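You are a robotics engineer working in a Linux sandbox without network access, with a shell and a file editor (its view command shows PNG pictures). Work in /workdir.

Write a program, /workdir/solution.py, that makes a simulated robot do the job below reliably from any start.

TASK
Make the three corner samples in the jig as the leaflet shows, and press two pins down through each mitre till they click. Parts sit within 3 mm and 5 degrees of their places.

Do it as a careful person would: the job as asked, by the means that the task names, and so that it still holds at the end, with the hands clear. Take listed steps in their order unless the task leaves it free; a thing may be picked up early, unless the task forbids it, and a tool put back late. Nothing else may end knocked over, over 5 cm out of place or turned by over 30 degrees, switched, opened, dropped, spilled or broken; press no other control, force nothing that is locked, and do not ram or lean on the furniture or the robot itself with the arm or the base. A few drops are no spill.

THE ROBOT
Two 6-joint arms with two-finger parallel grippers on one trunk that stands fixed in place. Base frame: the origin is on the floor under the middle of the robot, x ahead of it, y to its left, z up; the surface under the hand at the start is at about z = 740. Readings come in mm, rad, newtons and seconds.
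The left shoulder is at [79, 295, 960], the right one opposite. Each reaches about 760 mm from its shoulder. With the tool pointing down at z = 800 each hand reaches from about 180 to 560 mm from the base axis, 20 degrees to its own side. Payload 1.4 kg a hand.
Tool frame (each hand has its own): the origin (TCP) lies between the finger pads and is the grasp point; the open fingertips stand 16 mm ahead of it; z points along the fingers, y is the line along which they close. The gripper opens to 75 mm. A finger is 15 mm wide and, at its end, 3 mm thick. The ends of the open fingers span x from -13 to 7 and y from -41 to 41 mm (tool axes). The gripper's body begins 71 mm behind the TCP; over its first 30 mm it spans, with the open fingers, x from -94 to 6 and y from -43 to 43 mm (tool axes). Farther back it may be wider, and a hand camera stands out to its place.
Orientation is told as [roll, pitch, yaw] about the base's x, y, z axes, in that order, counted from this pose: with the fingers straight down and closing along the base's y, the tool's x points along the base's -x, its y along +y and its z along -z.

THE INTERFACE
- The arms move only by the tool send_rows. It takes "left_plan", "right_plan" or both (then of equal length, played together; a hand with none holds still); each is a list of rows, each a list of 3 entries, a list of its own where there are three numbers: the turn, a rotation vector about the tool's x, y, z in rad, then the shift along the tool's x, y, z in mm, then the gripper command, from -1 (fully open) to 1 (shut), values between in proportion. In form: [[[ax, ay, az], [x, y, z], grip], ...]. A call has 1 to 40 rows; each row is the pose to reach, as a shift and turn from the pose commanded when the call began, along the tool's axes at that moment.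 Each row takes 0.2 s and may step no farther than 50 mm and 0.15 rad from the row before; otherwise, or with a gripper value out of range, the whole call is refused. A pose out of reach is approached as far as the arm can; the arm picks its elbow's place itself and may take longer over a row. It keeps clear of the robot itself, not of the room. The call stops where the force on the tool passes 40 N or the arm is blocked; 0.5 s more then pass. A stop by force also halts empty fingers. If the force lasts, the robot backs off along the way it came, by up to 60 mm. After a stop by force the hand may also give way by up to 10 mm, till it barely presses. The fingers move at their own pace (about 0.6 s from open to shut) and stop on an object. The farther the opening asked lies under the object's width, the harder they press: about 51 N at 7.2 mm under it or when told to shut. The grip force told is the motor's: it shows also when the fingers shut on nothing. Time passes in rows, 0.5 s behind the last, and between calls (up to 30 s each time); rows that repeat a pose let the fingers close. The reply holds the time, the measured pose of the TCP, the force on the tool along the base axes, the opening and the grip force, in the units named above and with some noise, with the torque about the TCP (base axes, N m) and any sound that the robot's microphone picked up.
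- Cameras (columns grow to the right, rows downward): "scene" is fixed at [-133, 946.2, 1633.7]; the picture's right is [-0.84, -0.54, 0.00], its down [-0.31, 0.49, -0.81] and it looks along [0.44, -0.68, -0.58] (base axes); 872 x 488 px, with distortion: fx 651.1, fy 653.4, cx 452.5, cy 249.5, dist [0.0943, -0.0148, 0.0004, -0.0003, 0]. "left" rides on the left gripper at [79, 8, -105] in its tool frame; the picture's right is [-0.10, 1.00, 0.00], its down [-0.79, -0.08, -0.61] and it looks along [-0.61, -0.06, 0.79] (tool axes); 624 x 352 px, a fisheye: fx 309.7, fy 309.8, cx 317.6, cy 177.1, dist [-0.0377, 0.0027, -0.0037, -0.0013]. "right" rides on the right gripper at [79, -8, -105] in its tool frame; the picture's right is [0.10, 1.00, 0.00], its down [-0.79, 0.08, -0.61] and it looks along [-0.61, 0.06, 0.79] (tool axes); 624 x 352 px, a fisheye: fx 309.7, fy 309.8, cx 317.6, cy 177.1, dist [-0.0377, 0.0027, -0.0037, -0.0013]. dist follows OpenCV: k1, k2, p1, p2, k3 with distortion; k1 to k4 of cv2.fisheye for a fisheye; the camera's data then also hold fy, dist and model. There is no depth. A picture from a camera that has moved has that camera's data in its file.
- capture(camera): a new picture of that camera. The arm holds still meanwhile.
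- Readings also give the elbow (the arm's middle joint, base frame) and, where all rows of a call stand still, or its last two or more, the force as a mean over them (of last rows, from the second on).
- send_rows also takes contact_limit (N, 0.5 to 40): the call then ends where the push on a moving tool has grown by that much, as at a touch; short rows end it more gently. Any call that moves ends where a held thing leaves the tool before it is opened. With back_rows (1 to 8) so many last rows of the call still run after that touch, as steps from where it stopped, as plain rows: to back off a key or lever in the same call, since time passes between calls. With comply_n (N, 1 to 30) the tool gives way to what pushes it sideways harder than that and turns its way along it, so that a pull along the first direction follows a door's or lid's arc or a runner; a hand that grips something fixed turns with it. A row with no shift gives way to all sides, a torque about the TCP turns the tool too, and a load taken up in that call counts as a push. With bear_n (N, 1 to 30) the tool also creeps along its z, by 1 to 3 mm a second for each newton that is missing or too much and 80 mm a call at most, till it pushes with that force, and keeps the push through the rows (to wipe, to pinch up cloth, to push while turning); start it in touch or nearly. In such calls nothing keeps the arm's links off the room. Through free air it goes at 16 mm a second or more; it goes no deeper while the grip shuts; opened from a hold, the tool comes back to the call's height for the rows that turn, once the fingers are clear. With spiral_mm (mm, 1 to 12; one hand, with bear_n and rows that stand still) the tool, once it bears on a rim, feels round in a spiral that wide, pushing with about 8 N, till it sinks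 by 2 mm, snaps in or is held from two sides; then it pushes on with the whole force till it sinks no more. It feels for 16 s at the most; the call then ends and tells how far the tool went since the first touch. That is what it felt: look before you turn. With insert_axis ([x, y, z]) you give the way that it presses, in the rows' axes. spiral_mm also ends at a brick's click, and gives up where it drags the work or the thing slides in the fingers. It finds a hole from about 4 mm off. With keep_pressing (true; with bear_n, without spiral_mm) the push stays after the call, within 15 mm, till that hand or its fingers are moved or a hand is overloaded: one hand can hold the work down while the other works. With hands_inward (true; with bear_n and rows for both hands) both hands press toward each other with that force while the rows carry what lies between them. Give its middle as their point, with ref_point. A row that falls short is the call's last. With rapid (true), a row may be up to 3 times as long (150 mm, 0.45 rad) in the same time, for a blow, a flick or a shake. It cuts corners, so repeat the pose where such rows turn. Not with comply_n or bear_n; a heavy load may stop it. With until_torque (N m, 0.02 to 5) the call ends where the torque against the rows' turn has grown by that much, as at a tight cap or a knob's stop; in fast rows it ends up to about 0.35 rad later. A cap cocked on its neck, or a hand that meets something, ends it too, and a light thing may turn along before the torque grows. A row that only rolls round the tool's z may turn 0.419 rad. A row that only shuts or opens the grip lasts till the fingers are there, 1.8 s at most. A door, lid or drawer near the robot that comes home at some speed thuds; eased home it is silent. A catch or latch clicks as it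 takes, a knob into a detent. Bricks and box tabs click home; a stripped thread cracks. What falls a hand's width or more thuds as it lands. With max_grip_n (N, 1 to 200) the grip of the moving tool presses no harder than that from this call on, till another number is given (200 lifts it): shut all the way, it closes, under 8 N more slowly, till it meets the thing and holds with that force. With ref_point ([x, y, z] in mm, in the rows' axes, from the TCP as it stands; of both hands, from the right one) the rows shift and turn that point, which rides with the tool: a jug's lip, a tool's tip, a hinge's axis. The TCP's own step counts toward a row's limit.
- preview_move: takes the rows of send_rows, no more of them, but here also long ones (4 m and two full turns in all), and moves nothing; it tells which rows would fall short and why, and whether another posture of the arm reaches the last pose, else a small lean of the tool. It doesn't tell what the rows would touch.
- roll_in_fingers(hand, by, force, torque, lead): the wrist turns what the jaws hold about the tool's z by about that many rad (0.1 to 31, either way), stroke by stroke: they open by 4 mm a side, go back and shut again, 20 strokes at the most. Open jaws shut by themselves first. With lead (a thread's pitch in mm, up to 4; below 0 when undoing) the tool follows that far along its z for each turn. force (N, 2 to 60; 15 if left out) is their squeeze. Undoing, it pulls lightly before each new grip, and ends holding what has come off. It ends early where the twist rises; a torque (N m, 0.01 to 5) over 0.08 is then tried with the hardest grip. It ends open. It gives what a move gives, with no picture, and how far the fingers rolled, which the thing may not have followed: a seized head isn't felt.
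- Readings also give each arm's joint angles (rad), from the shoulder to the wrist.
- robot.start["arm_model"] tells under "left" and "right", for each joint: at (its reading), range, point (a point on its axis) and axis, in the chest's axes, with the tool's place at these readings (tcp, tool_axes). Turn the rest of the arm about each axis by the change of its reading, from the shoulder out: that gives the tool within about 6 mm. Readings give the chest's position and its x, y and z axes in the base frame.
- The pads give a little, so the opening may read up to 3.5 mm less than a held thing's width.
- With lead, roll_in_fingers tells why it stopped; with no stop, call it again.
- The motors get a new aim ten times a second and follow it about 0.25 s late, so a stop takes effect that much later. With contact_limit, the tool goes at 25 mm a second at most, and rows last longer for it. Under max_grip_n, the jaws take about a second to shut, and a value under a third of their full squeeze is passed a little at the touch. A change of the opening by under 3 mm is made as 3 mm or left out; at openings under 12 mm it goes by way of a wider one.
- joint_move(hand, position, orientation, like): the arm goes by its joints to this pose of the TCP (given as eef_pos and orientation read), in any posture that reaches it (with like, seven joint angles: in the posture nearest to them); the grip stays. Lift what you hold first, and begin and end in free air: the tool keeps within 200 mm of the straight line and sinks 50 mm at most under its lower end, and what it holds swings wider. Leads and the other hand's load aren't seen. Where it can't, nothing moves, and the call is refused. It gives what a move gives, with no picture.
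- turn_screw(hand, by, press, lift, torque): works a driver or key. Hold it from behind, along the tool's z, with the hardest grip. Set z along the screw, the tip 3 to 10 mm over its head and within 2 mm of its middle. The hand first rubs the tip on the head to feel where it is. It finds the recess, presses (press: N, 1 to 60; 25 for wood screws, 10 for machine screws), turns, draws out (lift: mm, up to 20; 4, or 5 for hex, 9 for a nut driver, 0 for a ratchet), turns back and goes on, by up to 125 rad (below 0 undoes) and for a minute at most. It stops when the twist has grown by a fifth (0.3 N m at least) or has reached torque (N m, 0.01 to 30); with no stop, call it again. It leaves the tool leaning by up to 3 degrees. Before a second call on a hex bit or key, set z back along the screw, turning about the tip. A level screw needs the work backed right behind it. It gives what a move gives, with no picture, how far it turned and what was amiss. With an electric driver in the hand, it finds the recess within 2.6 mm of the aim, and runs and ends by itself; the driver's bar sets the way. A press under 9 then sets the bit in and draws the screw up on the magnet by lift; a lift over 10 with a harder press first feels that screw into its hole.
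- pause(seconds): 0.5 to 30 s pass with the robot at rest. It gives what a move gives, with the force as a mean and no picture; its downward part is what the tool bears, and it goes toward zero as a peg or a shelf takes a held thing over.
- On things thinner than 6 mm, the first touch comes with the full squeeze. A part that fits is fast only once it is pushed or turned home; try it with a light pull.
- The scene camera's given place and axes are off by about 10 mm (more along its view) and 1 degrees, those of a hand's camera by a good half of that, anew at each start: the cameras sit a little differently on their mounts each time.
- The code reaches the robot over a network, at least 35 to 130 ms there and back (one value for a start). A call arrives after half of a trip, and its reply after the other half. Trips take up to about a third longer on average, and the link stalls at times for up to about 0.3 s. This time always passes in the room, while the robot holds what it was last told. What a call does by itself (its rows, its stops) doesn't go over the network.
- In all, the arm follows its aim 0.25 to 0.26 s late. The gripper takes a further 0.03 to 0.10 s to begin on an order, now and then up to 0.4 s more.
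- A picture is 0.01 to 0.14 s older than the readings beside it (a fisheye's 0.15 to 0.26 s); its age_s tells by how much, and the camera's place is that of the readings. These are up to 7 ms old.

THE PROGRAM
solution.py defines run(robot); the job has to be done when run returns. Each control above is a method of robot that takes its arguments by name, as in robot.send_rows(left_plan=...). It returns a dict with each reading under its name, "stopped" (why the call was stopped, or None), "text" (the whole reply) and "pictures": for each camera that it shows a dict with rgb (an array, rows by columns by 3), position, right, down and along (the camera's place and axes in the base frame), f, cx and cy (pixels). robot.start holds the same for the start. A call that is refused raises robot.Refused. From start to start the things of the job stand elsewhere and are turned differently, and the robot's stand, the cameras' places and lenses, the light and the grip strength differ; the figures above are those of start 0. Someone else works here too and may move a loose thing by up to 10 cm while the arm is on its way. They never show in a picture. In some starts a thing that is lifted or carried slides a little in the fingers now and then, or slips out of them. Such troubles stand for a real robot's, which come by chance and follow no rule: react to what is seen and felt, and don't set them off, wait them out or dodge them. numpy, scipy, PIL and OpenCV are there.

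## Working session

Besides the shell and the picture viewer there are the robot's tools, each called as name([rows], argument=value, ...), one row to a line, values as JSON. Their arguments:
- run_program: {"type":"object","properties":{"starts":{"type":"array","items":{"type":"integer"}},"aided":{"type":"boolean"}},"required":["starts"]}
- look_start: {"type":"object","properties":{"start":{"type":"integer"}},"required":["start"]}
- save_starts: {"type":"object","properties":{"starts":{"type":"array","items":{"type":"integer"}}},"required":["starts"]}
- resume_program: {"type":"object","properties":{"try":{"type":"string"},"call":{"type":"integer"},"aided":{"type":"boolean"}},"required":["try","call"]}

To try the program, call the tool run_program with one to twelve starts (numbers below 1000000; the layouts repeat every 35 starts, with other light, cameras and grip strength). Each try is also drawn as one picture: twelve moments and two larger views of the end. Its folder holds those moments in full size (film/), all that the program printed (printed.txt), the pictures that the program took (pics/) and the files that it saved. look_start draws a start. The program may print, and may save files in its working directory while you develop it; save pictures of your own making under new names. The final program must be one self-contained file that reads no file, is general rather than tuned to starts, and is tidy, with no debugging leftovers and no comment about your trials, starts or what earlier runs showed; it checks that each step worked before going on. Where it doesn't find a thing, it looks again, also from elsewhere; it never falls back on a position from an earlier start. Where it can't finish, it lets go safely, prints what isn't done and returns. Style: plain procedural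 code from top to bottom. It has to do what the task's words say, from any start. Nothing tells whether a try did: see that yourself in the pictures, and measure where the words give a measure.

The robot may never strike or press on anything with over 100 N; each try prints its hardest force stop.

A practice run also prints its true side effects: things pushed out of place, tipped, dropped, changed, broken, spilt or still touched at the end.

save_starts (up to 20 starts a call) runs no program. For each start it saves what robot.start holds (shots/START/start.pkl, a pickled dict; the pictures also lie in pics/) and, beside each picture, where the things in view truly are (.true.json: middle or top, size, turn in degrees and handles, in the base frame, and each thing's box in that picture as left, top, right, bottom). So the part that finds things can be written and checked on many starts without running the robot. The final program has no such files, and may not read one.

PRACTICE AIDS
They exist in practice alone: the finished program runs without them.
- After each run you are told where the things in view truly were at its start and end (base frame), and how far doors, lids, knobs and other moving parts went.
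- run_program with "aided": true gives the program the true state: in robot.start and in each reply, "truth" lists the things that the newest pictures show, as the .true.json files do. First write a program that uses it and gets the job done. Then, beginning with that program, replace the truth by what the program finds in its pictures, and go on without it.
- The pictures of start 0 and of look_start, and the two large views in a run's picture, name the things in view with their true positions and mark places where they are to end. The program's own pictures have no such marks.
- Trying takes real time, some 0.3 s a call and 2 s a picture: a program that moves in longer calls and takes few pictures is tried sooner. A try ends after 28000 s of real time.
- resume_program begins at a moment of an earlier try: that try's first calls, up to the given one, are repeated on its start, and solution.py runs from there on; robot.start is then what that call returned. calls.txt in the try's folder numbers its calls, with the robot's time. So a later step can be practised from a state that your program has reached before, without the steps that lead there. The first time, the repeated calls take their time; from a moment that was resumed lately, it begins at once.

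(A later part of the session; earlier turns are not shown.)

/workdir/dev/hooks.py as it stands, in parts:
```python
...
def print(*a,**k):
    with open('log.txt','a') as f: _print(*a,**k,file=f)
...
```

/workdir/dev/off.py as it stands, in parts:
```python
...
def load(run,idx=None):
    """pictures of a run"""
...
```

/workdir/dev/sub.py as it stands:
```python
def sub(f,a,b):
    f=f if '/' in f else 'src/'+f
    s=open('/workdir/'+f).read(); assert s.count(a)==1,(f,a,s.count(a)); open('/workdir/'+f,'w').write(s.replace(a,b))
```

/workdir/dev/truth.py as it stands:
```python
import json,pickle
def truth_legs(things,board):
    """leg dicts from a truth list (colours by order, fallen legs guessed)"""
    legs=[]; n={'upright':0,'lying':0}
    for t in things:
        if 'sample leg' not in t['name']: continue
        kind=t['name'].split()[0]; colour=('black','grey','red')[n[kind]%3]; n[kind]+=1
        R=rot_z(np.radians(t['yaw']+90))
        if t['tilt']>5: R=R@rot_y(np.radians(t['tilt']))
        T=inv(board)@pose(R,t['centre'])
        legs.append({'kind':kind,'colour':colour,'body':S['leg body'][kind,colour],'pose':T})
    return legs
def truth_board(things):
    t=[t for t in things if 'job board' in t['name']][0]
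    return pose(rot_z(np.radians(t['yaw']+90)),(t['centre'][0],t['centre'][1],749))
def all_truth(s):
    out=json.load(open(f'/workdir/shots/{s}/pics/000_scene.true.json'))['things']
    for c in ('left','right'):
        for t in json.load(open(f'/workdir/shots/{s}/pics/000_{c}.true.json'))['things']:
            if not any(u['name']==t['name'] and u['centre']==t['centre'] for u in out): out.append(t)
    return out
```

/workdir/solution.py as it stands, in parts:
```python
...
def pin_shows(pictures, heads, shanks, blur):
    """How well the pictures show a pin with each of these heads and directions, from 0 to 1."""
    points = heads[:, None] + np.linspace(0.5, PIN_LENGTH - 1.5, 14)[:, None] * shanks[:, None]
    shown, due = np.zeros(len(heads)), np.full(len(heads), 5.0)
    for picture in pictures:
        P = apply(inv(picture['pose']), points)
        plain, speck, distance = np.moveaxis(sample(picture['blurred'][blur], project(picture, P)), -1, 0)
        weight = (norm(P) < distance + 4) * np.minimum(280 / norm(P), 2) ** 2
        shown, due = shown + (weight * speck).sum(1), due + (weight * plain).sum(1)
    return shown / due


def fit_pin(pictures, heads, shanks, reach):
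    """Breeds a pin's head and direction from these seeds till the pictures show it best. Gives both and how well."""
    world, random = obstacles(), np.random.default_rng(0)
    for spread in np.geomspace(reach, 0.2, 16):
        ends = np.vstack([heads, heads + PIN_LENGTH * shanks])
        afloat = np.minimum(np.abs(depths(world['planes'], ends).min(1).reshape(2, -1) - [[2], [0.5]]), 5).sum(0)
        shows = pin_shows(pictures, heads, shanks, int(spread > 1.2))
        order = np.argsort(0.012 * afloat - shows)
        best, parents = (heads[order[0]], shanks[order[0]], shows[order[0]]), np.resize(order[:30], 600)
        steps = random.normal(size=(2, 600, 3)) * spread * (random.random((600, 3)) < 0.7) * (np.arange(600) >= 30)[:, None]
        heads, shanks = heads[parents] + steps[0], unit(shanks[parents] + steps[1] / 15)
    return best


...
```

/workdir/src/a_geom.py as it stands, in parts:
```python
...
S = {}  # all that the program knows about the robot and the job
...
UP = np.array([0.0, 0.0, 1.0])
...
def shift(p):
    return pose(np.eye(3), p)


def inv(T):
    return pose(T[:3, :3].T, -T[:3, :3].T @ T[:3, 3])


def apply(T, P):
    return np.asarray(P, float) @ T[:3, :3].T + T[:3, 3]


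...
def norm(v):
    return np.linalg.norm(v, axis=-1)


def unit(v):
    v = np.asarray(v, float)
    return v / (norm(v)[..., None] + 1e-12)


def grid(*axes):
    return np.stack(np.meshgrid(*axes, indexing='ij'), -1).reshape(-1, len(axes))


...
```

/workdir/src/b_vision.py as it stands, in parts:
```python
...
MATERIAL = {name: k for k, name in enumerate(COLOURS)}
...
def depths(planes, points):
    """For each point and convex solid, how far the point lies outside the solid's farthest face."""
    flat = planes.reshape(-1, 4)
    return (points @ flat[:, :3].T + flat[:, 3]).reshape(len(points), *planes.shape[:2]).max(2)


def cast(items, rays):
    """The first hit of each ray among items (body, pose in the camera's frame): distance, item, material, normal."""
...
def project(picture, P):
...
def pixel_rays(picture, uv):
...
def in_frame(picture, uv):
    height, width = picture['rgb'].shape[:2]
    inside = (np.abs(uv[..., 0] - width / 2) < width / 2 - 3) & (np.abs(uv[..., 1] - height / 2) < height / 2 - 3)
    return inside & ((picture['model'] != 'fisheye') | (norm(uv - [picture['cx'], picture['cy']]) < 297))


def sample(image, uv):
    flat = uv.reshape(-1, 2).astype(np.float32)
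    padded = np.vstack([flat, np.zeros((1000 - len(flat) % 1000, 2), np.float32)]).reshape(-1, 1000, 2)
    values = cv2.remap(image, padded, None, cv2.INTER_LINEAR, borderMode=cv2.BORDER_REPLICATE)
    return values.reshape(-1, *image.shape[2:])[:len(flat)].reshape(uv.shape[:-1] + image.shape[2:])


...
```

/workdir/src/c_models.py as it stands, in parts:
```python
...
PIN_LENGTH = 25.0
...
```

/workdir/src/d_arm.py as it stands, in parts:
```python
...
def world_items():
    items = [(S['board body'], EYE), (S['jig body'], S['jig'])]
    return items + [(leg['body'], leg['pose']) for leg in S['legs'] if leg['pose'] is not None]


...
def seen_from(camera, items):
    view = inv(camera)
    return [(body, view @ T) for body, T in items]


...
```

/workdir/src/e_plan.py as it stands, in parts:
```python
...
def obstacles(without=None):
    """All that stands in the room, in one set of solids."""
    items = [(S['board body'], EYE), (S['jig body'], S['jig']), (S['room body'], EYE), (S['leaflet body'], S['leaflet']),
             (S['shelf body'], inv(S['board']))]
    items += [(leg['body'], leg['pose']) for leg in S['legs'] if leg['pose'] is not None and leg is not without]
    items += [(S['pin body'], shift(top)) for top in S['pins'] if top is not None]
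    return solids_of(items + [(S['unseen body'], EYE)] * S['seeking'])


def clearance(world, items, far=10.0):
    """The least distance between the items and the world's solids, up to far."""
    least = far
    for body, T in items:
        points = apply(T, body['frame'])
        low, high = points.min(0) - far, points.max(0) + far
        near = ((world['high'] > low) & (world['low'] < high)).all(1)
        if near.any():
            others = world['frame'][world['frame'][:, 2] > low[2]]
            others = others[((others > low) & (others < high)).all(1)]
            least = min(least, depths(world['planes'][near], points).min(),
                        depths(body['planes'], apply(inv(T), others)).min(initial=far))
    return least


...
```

```bash
cd /workdir; cat > src/i_loose.py <<'EOF'


# ---------------------------------------------------------------- finding a pin that has fallen

ALONG_PIN = np.r_[np.linspace(1, PIN_LENGTH - 2, 12), -5, -3, PIN_LENGTH + 2, PIN_LENGTH + 4]  # on it, then beyond its ends


def shifted(image, step):
    return cv2.warpAffine(image, np.c_[np.eye(2), step], image.shape[1::-1], borderMode=cv2.BORDER_REPLICATE)


def mark_streaks(picture):
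    """Adds maps to a located picture: how far the known scene is, and for eight directions how much a thin line stands out."""
    uv = grid(np.arange(0, 352, 2.0), np.arange(0, 624, 2.0))[:, ::-1]
    pins = [(S['pin body'], shift(top)) for top in S['pins'] if top is not None]
    distance, _, material, _ = cast(seen_from(picture['pose'], world_items() + pins) + picture['own'], pixel_rays(picture, uv))
    free = in_frame(picture, uv) & (material != MATERIAL['hand']) & (material != MATERIAL['unknown'])
    free, plain, distance = [np.kron(a.reshape(176, 312), np.ones((2, 2))).astype(np.float32)
                             for a in (free, material <= MATERIAL['green'], np.minimum(distance, 2000))]
    plain, streaks = cv2.erode(plain, np.ones((5, 5))), []
    for c, s in zip(np.cos(np.arange(8) * np.pi / 8), np.sin(np.arange(8) * np.pi / 8)):
        middle = sum(shifted(picture['soft'], (t * c, t * s)) for t in range(-2, 3)) / 5 + 10
        left, right = shifted(middle, (-3 * s, 3 * c)), shifted(middle, (3 * s, -3 * c))
        share = ((middle - left) * (right - left)).sum(2) / (((right - left) ** 2).sum(2) + 1)
        ground = np.log(np.maximum(left + np.clip(share, -0.1, 1.1)[..., None] * (right - left), 5))
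        change = np.log(middle) - ground
        greyer = -(change * unit(ground - ground.mean(2, keepdims=True))).sum(2)
        streak = np.hypot(np.maximum(greyer, 0), change.mean(2) * (0.1 + 0.4 * plain))
        streaks.append(np.tanh(np.maximum(streak - 0.008, 0) / (0.03 + 0.04 * norm(np.log(left / right)))))
    picture['distance'] = cv2.erode(distance * free, np.ones((3, 3))) * cv2.erode(free, np.ones((7, 7)))
    picture['streaks'] = np.vstack(streaks).astype(np.float32)


def pin_shows(pictures, heads, shanks):
    """How well the pictures show a pin with each of these heads and directions, from 0 to 1."""
    shown, due = np.zeros((len(heads), len(ALONG_PIN))), np.full((len(heads), len(ALONG_PIN)), 0.25)
    for picture in pictures:
        P = apply(inv(picture['pose']), heads[:, None] + ALONG_PIN[:, None] * shanks[:, None])
        uv = project(picture, P)
        way = uv[:, 11] - uv[:, 0]
        direction = np.round(np.arctan2(way[:, 1], way[:, 0]) * 8 / np.pi) % 8
        weight = in_frame(picture, uv) * (norm(P) < sample(picture['distance'], uv) + 4) * np.minimum(norm(way) / 25, 1.7)[:, None] ** 2
        shown, due = shown + weight * sample(picture['streaks'], uv + direction[:, None, None] * (0, 352)), due + weight
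    return (shown[:, :12].sum(1) - 1.5 * shown[:, 12:].sum(1)) / due[:, :12].sum(1)


def fit_pin(pictures, heads, shanks, reach):
    """Breeds a pin's head and direction from these seeds till the pictures show it best."""
    world, random = obstacles(), np.random.default_rng(0)
    near = ((world['high'] > heads[0] - 45) & (world['low'] < heads[0] + 45)).all(1)
    for spread in np.geomspace(reach, 0.2, 14):
        room = depths(world['planes'][near], np.vstack([heads + t * shanks for t in (0, 12, PIN_LENGTH)])).min(1, initial=9).reshape(3, -1)
        misfit = np.minimum(np.abs(room - 1.2), 5).min(0) + np.maximum(0.5 - room, 0).sum(0) + np.minimum(room[[0, 2]] - 2, 5).clip(0).sum(0) / 4
        shows = pin_shows(pictures, heads, shanks) - 0.03 * misfit
        order = np.argsort(-shows)
        best, parents = {'head': heads[order[0]], 'shank': shanks[order[0]], 'shows': shows[order[0]]}, np.resize(order[:20], 400)
        steps = random.normal(size=(2, 400, 3)) * spread * (random.random((400, 3)) < 0.7) * (np.arange(400) >= 20)[:, None]
        ends = heads[parents] + steps[0], heads[parents] + PIN_LENGTH * shanks[parents] + 0.7 * steps.sum(0)
        shanks = unit(ends[1] - ends[0])
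        heads = (ends[0] + ends[1] - PIN_LENGTH * shanks) / 2
    return best


def seek_pin(pictures, place, reach):
    """The likeliest pins in the pictures within reach of a place, the best first."""
    seeds, shanks, random = [], [], np.random.default_rng(0)
    for picture in pictures:
        mark_streaks(picture)
        streaks = picture['streaks'].reshape(8, 352, 624)
        strength = gaussian_filter(streaks.max(0), 2) * (picture['distance'] > 0)
        v, u = np.nonzero((strength == cv2.dilate(strength, np.ones((5, 5)))) & (strength > 0.1))
        angle, eye = streaks[:, v, u].argmax(0) * np.pi / 8, picture['pose'][:3, 3]
        ray, next_ray = [pixel_rays(picture, np.c_[u + t * np.cos(angle), v + t * np.sin(angle)]) @ picture['pose'][:3, :3].T for t in (0, 1)]
        spots = eye + ray * (picture['distance'][v, u, None] - 1)
        use = np.argsort(-strength[v, u] * (norm((spots - place)[:, :2]) < reach))[:150]
        seeds.append(spots[use])
        shanks.append(unit(np.cross(np.cross(ray, next_ray), UP))[use])
    seeds, shanks = np.repeat(np.vstack(seeds), 24, 0), np.repeat(np.vstack(shanks), 24, 0)
    shanks = unit(shanks + random.normal(size=seeds.shape) * 0.15)
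    heads = seeds + random.normal(size=seeds.shape) * 0.7 - shanks * random.uniform(4, 21, (len(seeds), 1))
    shows, fits = pin_shows(pictures, heads, shanks) - (norm((seeds - place)[:, :2]) > reach), []
    for _ in range(6):
        near = norm(seeds - seeds[shows.argmax()]) < 14
        fits.append(fit_pin(pictures, heads[near], shanks[near], 3))
        shows[near] = -1
    return sorted(fits, key=lambda fit: -fit['shows'])
EOF
cat > t99.py <<'EOF'
exec(open('dev/off.py').read())
for run in sorted(glob.glob('runs/039_*'))[int(sys.argv[1])::2]:
    loose=pickle.load(open(run+'/loose.pkl','rb')); recs=pickle.load(open(run+'/recs.pkl','rb'))
    for k,at,n0,pins in recs[int(sys.argv[2]):]:
        pics=load(os.path.basename(run),range(n0+1,n0+5)); S['pins']=pins; S['seeking']=False
        for l,(kd,c,T) in zip(S['legs'],pics[0]['d']['legs']): l['pose']=T
        t=time.time(); fits=seek_pin(pics,at,90); L=[c for c,tl,n in loose if n<=n0+4]; out=[]; F=0
        for f in fits:
            h,s,sc=f['head'],f['shank'],f['shows']; c=h+12.5*s; e=[norm(c-x) for x in L]
            if e and min(e)<6: out.append('%.2f:OK%.1f/%.0f'%(sc,min(e),np.degrees(np.arcsin(s[2]))))
            elif not F and not(e and min(e)<16): out.append('%.2f:%s'%(sc,c.round().astype(int).tolist())); F=1
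        miss=[x.round().tolist() for x,tl,n in loose if n0<n<=n0+4 and min(norm(f['head']+12.5*f['shank']-x) for f in fits)>6]
        print(run[-3:],n0,'%.0fs'%(time.time()-t),' '.join(out),'MISS %s'%miss if miss else '',flush=True)
EOF
python t99.py 0 0 > tmp/a.out 2>&1 & python t99.py 1 0 > tmp/b.out 2>&1; wait; cat tmp/a.out tmp/b.out
```

```text
210 17 3s 0.74:[53, -28, 83] 
210 24 2s 0.82:OK1.9/-1 0.82:OK2.0/0 0.70:[24, 196, 7] 
210 31 3s 0.83:OK0.4/-1 0.83:OK0.3/-1 0.70:[-73, -34, 4] 
210 38 3s 0.80:OK2.3/3 0.80:OK2.2/3 0.65:[15, 185, 2] MISS [[63.0, 161.0, 13.0]]
215 17 2s 0.84:OK1.1/3 0.84:OK1.0/4 0.77:[-72, 99, 5] 
215 24 3s 0.70:[52, -132, 88] MISS [[19.0, -72.0, 13.0]]
215 31 3s 0.84:[-59, -113, 6] 0.72:OK0.9/-2 0.72:OK1.7/2 
215 38 3s 0.78:[-72, 81, 5] 0.68:OK2.0/3 MISS [[-43.0, -28.0, 1.0]]
227 17 3s 0.80:OK1.1/1 0.74:[-73, -53, 7] 
227 24 3s 0.84:OK1.6/-2 0.81:[-60, -113, 5] 
227 31 3s 0.81:OK1.9/3 0.81:OK2.0/3 0.75:[-47, 101, 5] 
227 38 3s 0.85:OK0.9/2 0.82:OK1.0/-2 0.81:OK1.3/3 0.81:OK0.3/-3 0.79:[-86, -81, 1] 
234 17 3s 0.87:OK2.1/2 0.85:[-47, -99, 5] 
234 24 3s 0.87:OK2.2/2 0.80:[-47, -100, 8] 
234 31 3s 0.84:OK0.9/4 0.66:[-46, -56, 7] MISS [[11.0, -103.0, 1.0]]
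234 38 3s 0.83:OK2.5/2 0.83:OK1.8/4 0.83:OK1.1/-4 0.73:[-47, -21, 5] 
240 19 2s 0.83:[-60, -113, 7] 0.78:OK0.3/-4 
240 26 3s 0.80:OK1.7/3 0.80:OK1.6/4 0.73:[-47, 36, 5] 
240 33 2s 0.81:OK1.2/-1 0.76:[-46, -90, 8] 0.71:OK1.1/2 
240 40 2s 0.78:OK1.9/3 0.77:OK1.9/3 0.77:[-2, 45, 1] 0.77:OK2.4/-1 
214 17 3s 0.84:OK0.7/-2 0.84:OK0.7/-1 0.62:[60, -38, 86] 
214 24 2s 0.85:OK0.6/-3 0.85:OK0.6/-3 0.81:OK0.7/1 0.80:OK0.7/1 0.73:[-72, 99, 5] 
214 31 3s 0.84:OK1.0/2 0.66:[15, -160, 3] 
214 38 3s 0.84:OK1.0/2 0.82:OK0.7/-1 0.65:[-73, 10, 4] 
217 17 3s 0.80:[-47, 100, 9] 0.77:OK1.4/6 
217 24 3s 0.82:OK0.5/3 0.68:[-73, -76, 5] 
217 31 3s 0.77:[-61, -112, 4] 
217 38 3s 0.82:OK0.7/4 0.80:OK1.1/4 0.73:[-71, -102, 4] 0.67:OK1.7/-2 
233 17 3s 0.86:OK1.9/3 0.86:OK1.9/3 0.75:[52, 90, 86] 
233 24 3s 0.86:OK0.9/-2 0.79:OK1.0/3 0.79:OK1.1/3 0.69:[-73, 100, 6] 
233 31 3s 0.80:OK1.1/-6 0.80:OK1.8/5 0.79:[52, -36, 85] 
233 38 3s 0.77:[52, -36, 85] 0.69:OK3.1/2 MISS [[54.0, -98.0, 23.0]]
238 31 3s 0.78:OK2.5/4 0.74:[-72, 98, 6] 
238 38 3s 0.83:OK2.8/-14 0.83:OK2.8/-14 0.68:[61, 4, 83] 
238 45 2s 0.78:OK0.9/-3 0.74:[52, -37, 86] MISS [[53.0, 36.0, 13.0]]
238 52 3s 0.86:OK1.0/1 0.86:OK1.1/1 0.71:[53, 160, 13] 
242 17 3s 0.71:[-47, -59, 6] 
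242 24 3s 0.78:[-47, 100, 4] 0.77:OK1.3/-2 MISS [[11.0, 23.0, 7.0]]
242 31 3s 0.73:OK5.6/12 0.70:[52, -118, 89] 
242 38 3s 0.75:[-60, -113, 5] MISS [[-40.0, -88.0, 7.0]]
```

```bash
cd /workdir; cat > tmp/ed.py <<'EOF'
import sys; sys.path.insert(0,'dev')
from sub import sub
g='src/i_loose.py'
s=open(g).read()
a=s.index('def mark_streaks'); b=s.index('def fit_pin')
s=s[:a]+'''def mark_streaks(picture):
    """Adds maps to a located picture: how far the known scene is, and for eight directions how much a thin line
    stands out at each pixel, with how much that tells."""
    uv = grid(np.arange(0, 352, 2.0), np.arange(0, 624, 2.0))[:, ::-1]
    rays, pins = pixel_rays(picture, uv), [(S['pin body'], shift(top)) for top in S['pins'] if top is not None]
    distance, _, material, normal = cast(seen_from(picture['pose'], world_items() + pins) + picture['own'], rays)
    distance = np.minimum(distance, 2000)
    free = in_frame(picture, uv) & (material != MATERIAL['hand']) & (material != MATERIAL['unknown'])
    free, plain, distance, face = [np.kron(a.reshape(176, 312), np.ones((2, 2))).astype(np.float32) for a in (
        free, material <= MATERIAL['green'], distance, (normal * rays).sum(1) * distance + 1000 * material)]
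    edgeless = np.where(cv2.morphologyEx(face, cv2.MORPH_GRADIENT, np.ones((4, 4))) < 0.1, 1, 0.15)
    plain, streaks = cv2.erode(plain, np.ones((5, 5))), []
    for c, s in zip(np.cos(np.arange(8) * np.pi / 8), np.sin(np.arange(8) * np.pi / 8)):
        middle = sum(shifted(picture['soft'], (t * c, t * s)) for t in range(-2, 3)) / 5 + 10
        left, right = shifted(middle, (-3 * s, 3 * c)), shifted(middle, (3 * s, -3 * c))
        share = ((middle - left) * (right - left)).sum(2) / (((right - left) ** 2).sum(2) + 1)
        ground = np.log(np.maximum(left + np.clip(share, -0.1, 1.1)[..., None] * (right - left), 5))
        change = np.log(middle) - ground
        greyer = -(change * unit(ground - ground.mean(2, keepdims=True))).sum(2)
        streak = np.hypot(np.maximum(greyer, 0), change.mean(2) * (0.1 + 0.4 * plain))
        tells = edgeless / (1 + (norm(np.log(left / right)) / 0.25) ** 2)
        streaks.append(np.dstack([tells * np.tanh(np.maximum(streak - 0.008, 0) / 0.05), tells]))
    picture['distance'] = cv2.erode(distance, np.ones((3, 3))) * cv2.erode(free, np.ones((7, 7)))
    picture['streaks'] = np.vstack(streaks).astype(np.float32)


def pin_shows(pictures, heads, shanks):
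    """How well the pictures show a pin with each of these heads and directions, from 0 to 1."""
    sums = np.zeros((len(heads), len(ALONG_PIN), 2)) + (0, 0.3)
    for picture in pictures:
        P = apply(inv(picture['pose']), heads[:, None] + ALONG_PIN[:, None] * shanks[:, None])
        uv = project(picture, P)
        way = uv[:, 11] - uv[:, 0]
        direction = np.round(np.arctan2(way[:, 1], way[:, 0]) * 8 / np.pi) % 8
        weight = in_frame(picture, uv) * (norm(P) < sample(picture['distance'], uv) + 4) * np.minimum(norm(way) / 25, 1.7)[:, None] ** 2
        sums += weight[..., None] * sample(picture['streaks'], uv + direction[:, None, None] * (0, 352))
    shown = sums[..., 0] / sums[..., 1]
    return shown[:, :12].mean(1) - 0.3 * shown[:, 12:].mean(1)


'''+s[b:]
open(g,'w').write(s)
sub(g,"picture['streaks'].reshape(8, 352, 624)","picture['streaks'][..., 0].reshape(8, 352, 624)")
EOF
python tmp/ed.py; python t99.py 0 0 > tmp/a.out 2>&1 & python t99.py 1 0 > tmp/b.out 2>&1; wait; cat tmp/a.out tmp/b.out | sed -E 's/(OK[^ ]+) ([0-9.]+:OK[^ ]+ )+/\1 .. /'
```

```text
210 17 3s 0.36:[60, 133, 83] 
210 24 3s 0.74:OK2.2/2 0.43:[69, 160, 48] 
210 31 3s 0.74:OK1.6/3 0.39:[-112, -159, 31] 
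210 38 3s 0.72:OK1.5/4 0.35:[26, 115, 14] MISS [[63.0, 161.0, 13.0]]
215 17 3s 0.78:OK1.1/3 .. 0.30:[27, 130, 12] 
215 24 3s 0.51:OK1.7/4 0.36:[51, -92, 61] 
215 31 3s 0.62:OK2.7/3 .. 0.42:[17, -144, 14] 
215 38 3s 0.52:OK1.5/4 .. 0.36:[-115, 30, 2] 
227 17 3s 0.79:OK1.7/1 0.46:[43, 9, 102] 
227 24 3s 0.78:OK1.6/-2 0.32:[17, -140, 12] 
227 31 3s 0.78:OK1.4/-3 0.50:[42, 117, 100] 
227 38 3s 0.80:OK1.0/-2 .. 0.54:[65, -89, 51] 
234 17 3s 0.85:OK1.8/3 .. 0.46:[57, -59, 45] 
234 24 3s 0.82:OK2.3/2 .. 0.49:[12, -101, 5] 
234 31 3s 0.81:OK0.3/-3 0.33:[57, 64, 19] MISS [[11.0, -103.0, 1.0]]
234 38 3s 0.81:OK0.9/-3 .. 
240 19 3s 0.72:OK0.4/-3 .. 0.30:[69, -32, 93] 
240 26 3s 0.71:OK1.7/3 .. 0.55:[58, -59, 49] 
240 33 3s 0.72:OK0.7/-2 .. 0.45:[58, -59, 54] 
240 40 3s 0.71:OK1.7/2 0.70:[-3, 43, 1] 0.64:OK2.7/2 
214 17 3s 0.74:OK0.9/-1 0.44:[69, 6, 93] 
214 24 3s 0.81:OK1.4/3 .. 0.39:[69, 132, 93] 
214 31 3s 0.75:OK0.4/-3 .. 0.40:[69, -120, 93] 
214 38 3s 0.72:OK0.5/2 .. 0.26:[-45, -32, 10] 
217 17 3s 0.70:OK0.5/-3 0.40:[13, 183, 9] 
217 24 3s 0.68:OK1.3/6 0.24:[-129, -95, 1] 
217 31 3s 0.29:[17, -121, 13] 
217 38 3s 0.72:OK1.1/3 .. 0.18:[28, 10, 13] 
233 17 3s 0.83:OK2.0/2 0.45:[53, -28, 97] 
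233 24 3s 0.82:OK1.4/2 .. 0.34:[69, 162, 47] 
233 31 3s 0.74:OK1.6/5 .. 0.44:[39, -133, 13] 
233 38 3s 0.59:OK3.4/1 0.55:[60, -59, 53] MISS [[54.0, -98.0, 23.0]]
238 31 3s 0.72:OK1.7/-3 0.24:[21, 16, 12] 
238 38 3s 0.77:OK3.2/-17 .. 0.49:[69, -9, 93] 
238 45 3s 0.75:OK1.1/-2 0.32:[78, -3, 79] MISS [[53.0, 36.0, 13.0]]
238 52 3s 0.82:OK0.7/1 0.36:[68, 162, 48] 
242 17 3s 0.37:[53, 8, 97] 
242 24 3s 0.70:OK1.2/-2 .. 0.41:[66, 66, 50] MISS [[11.0, 23.0, 7.0]]
242 31 3s 0.41:OK5.2/8 0.26:[81, -112, 13] 
242 38 3s 0.45:OK0.7/31 0.39:[53, -78, 53] 
```

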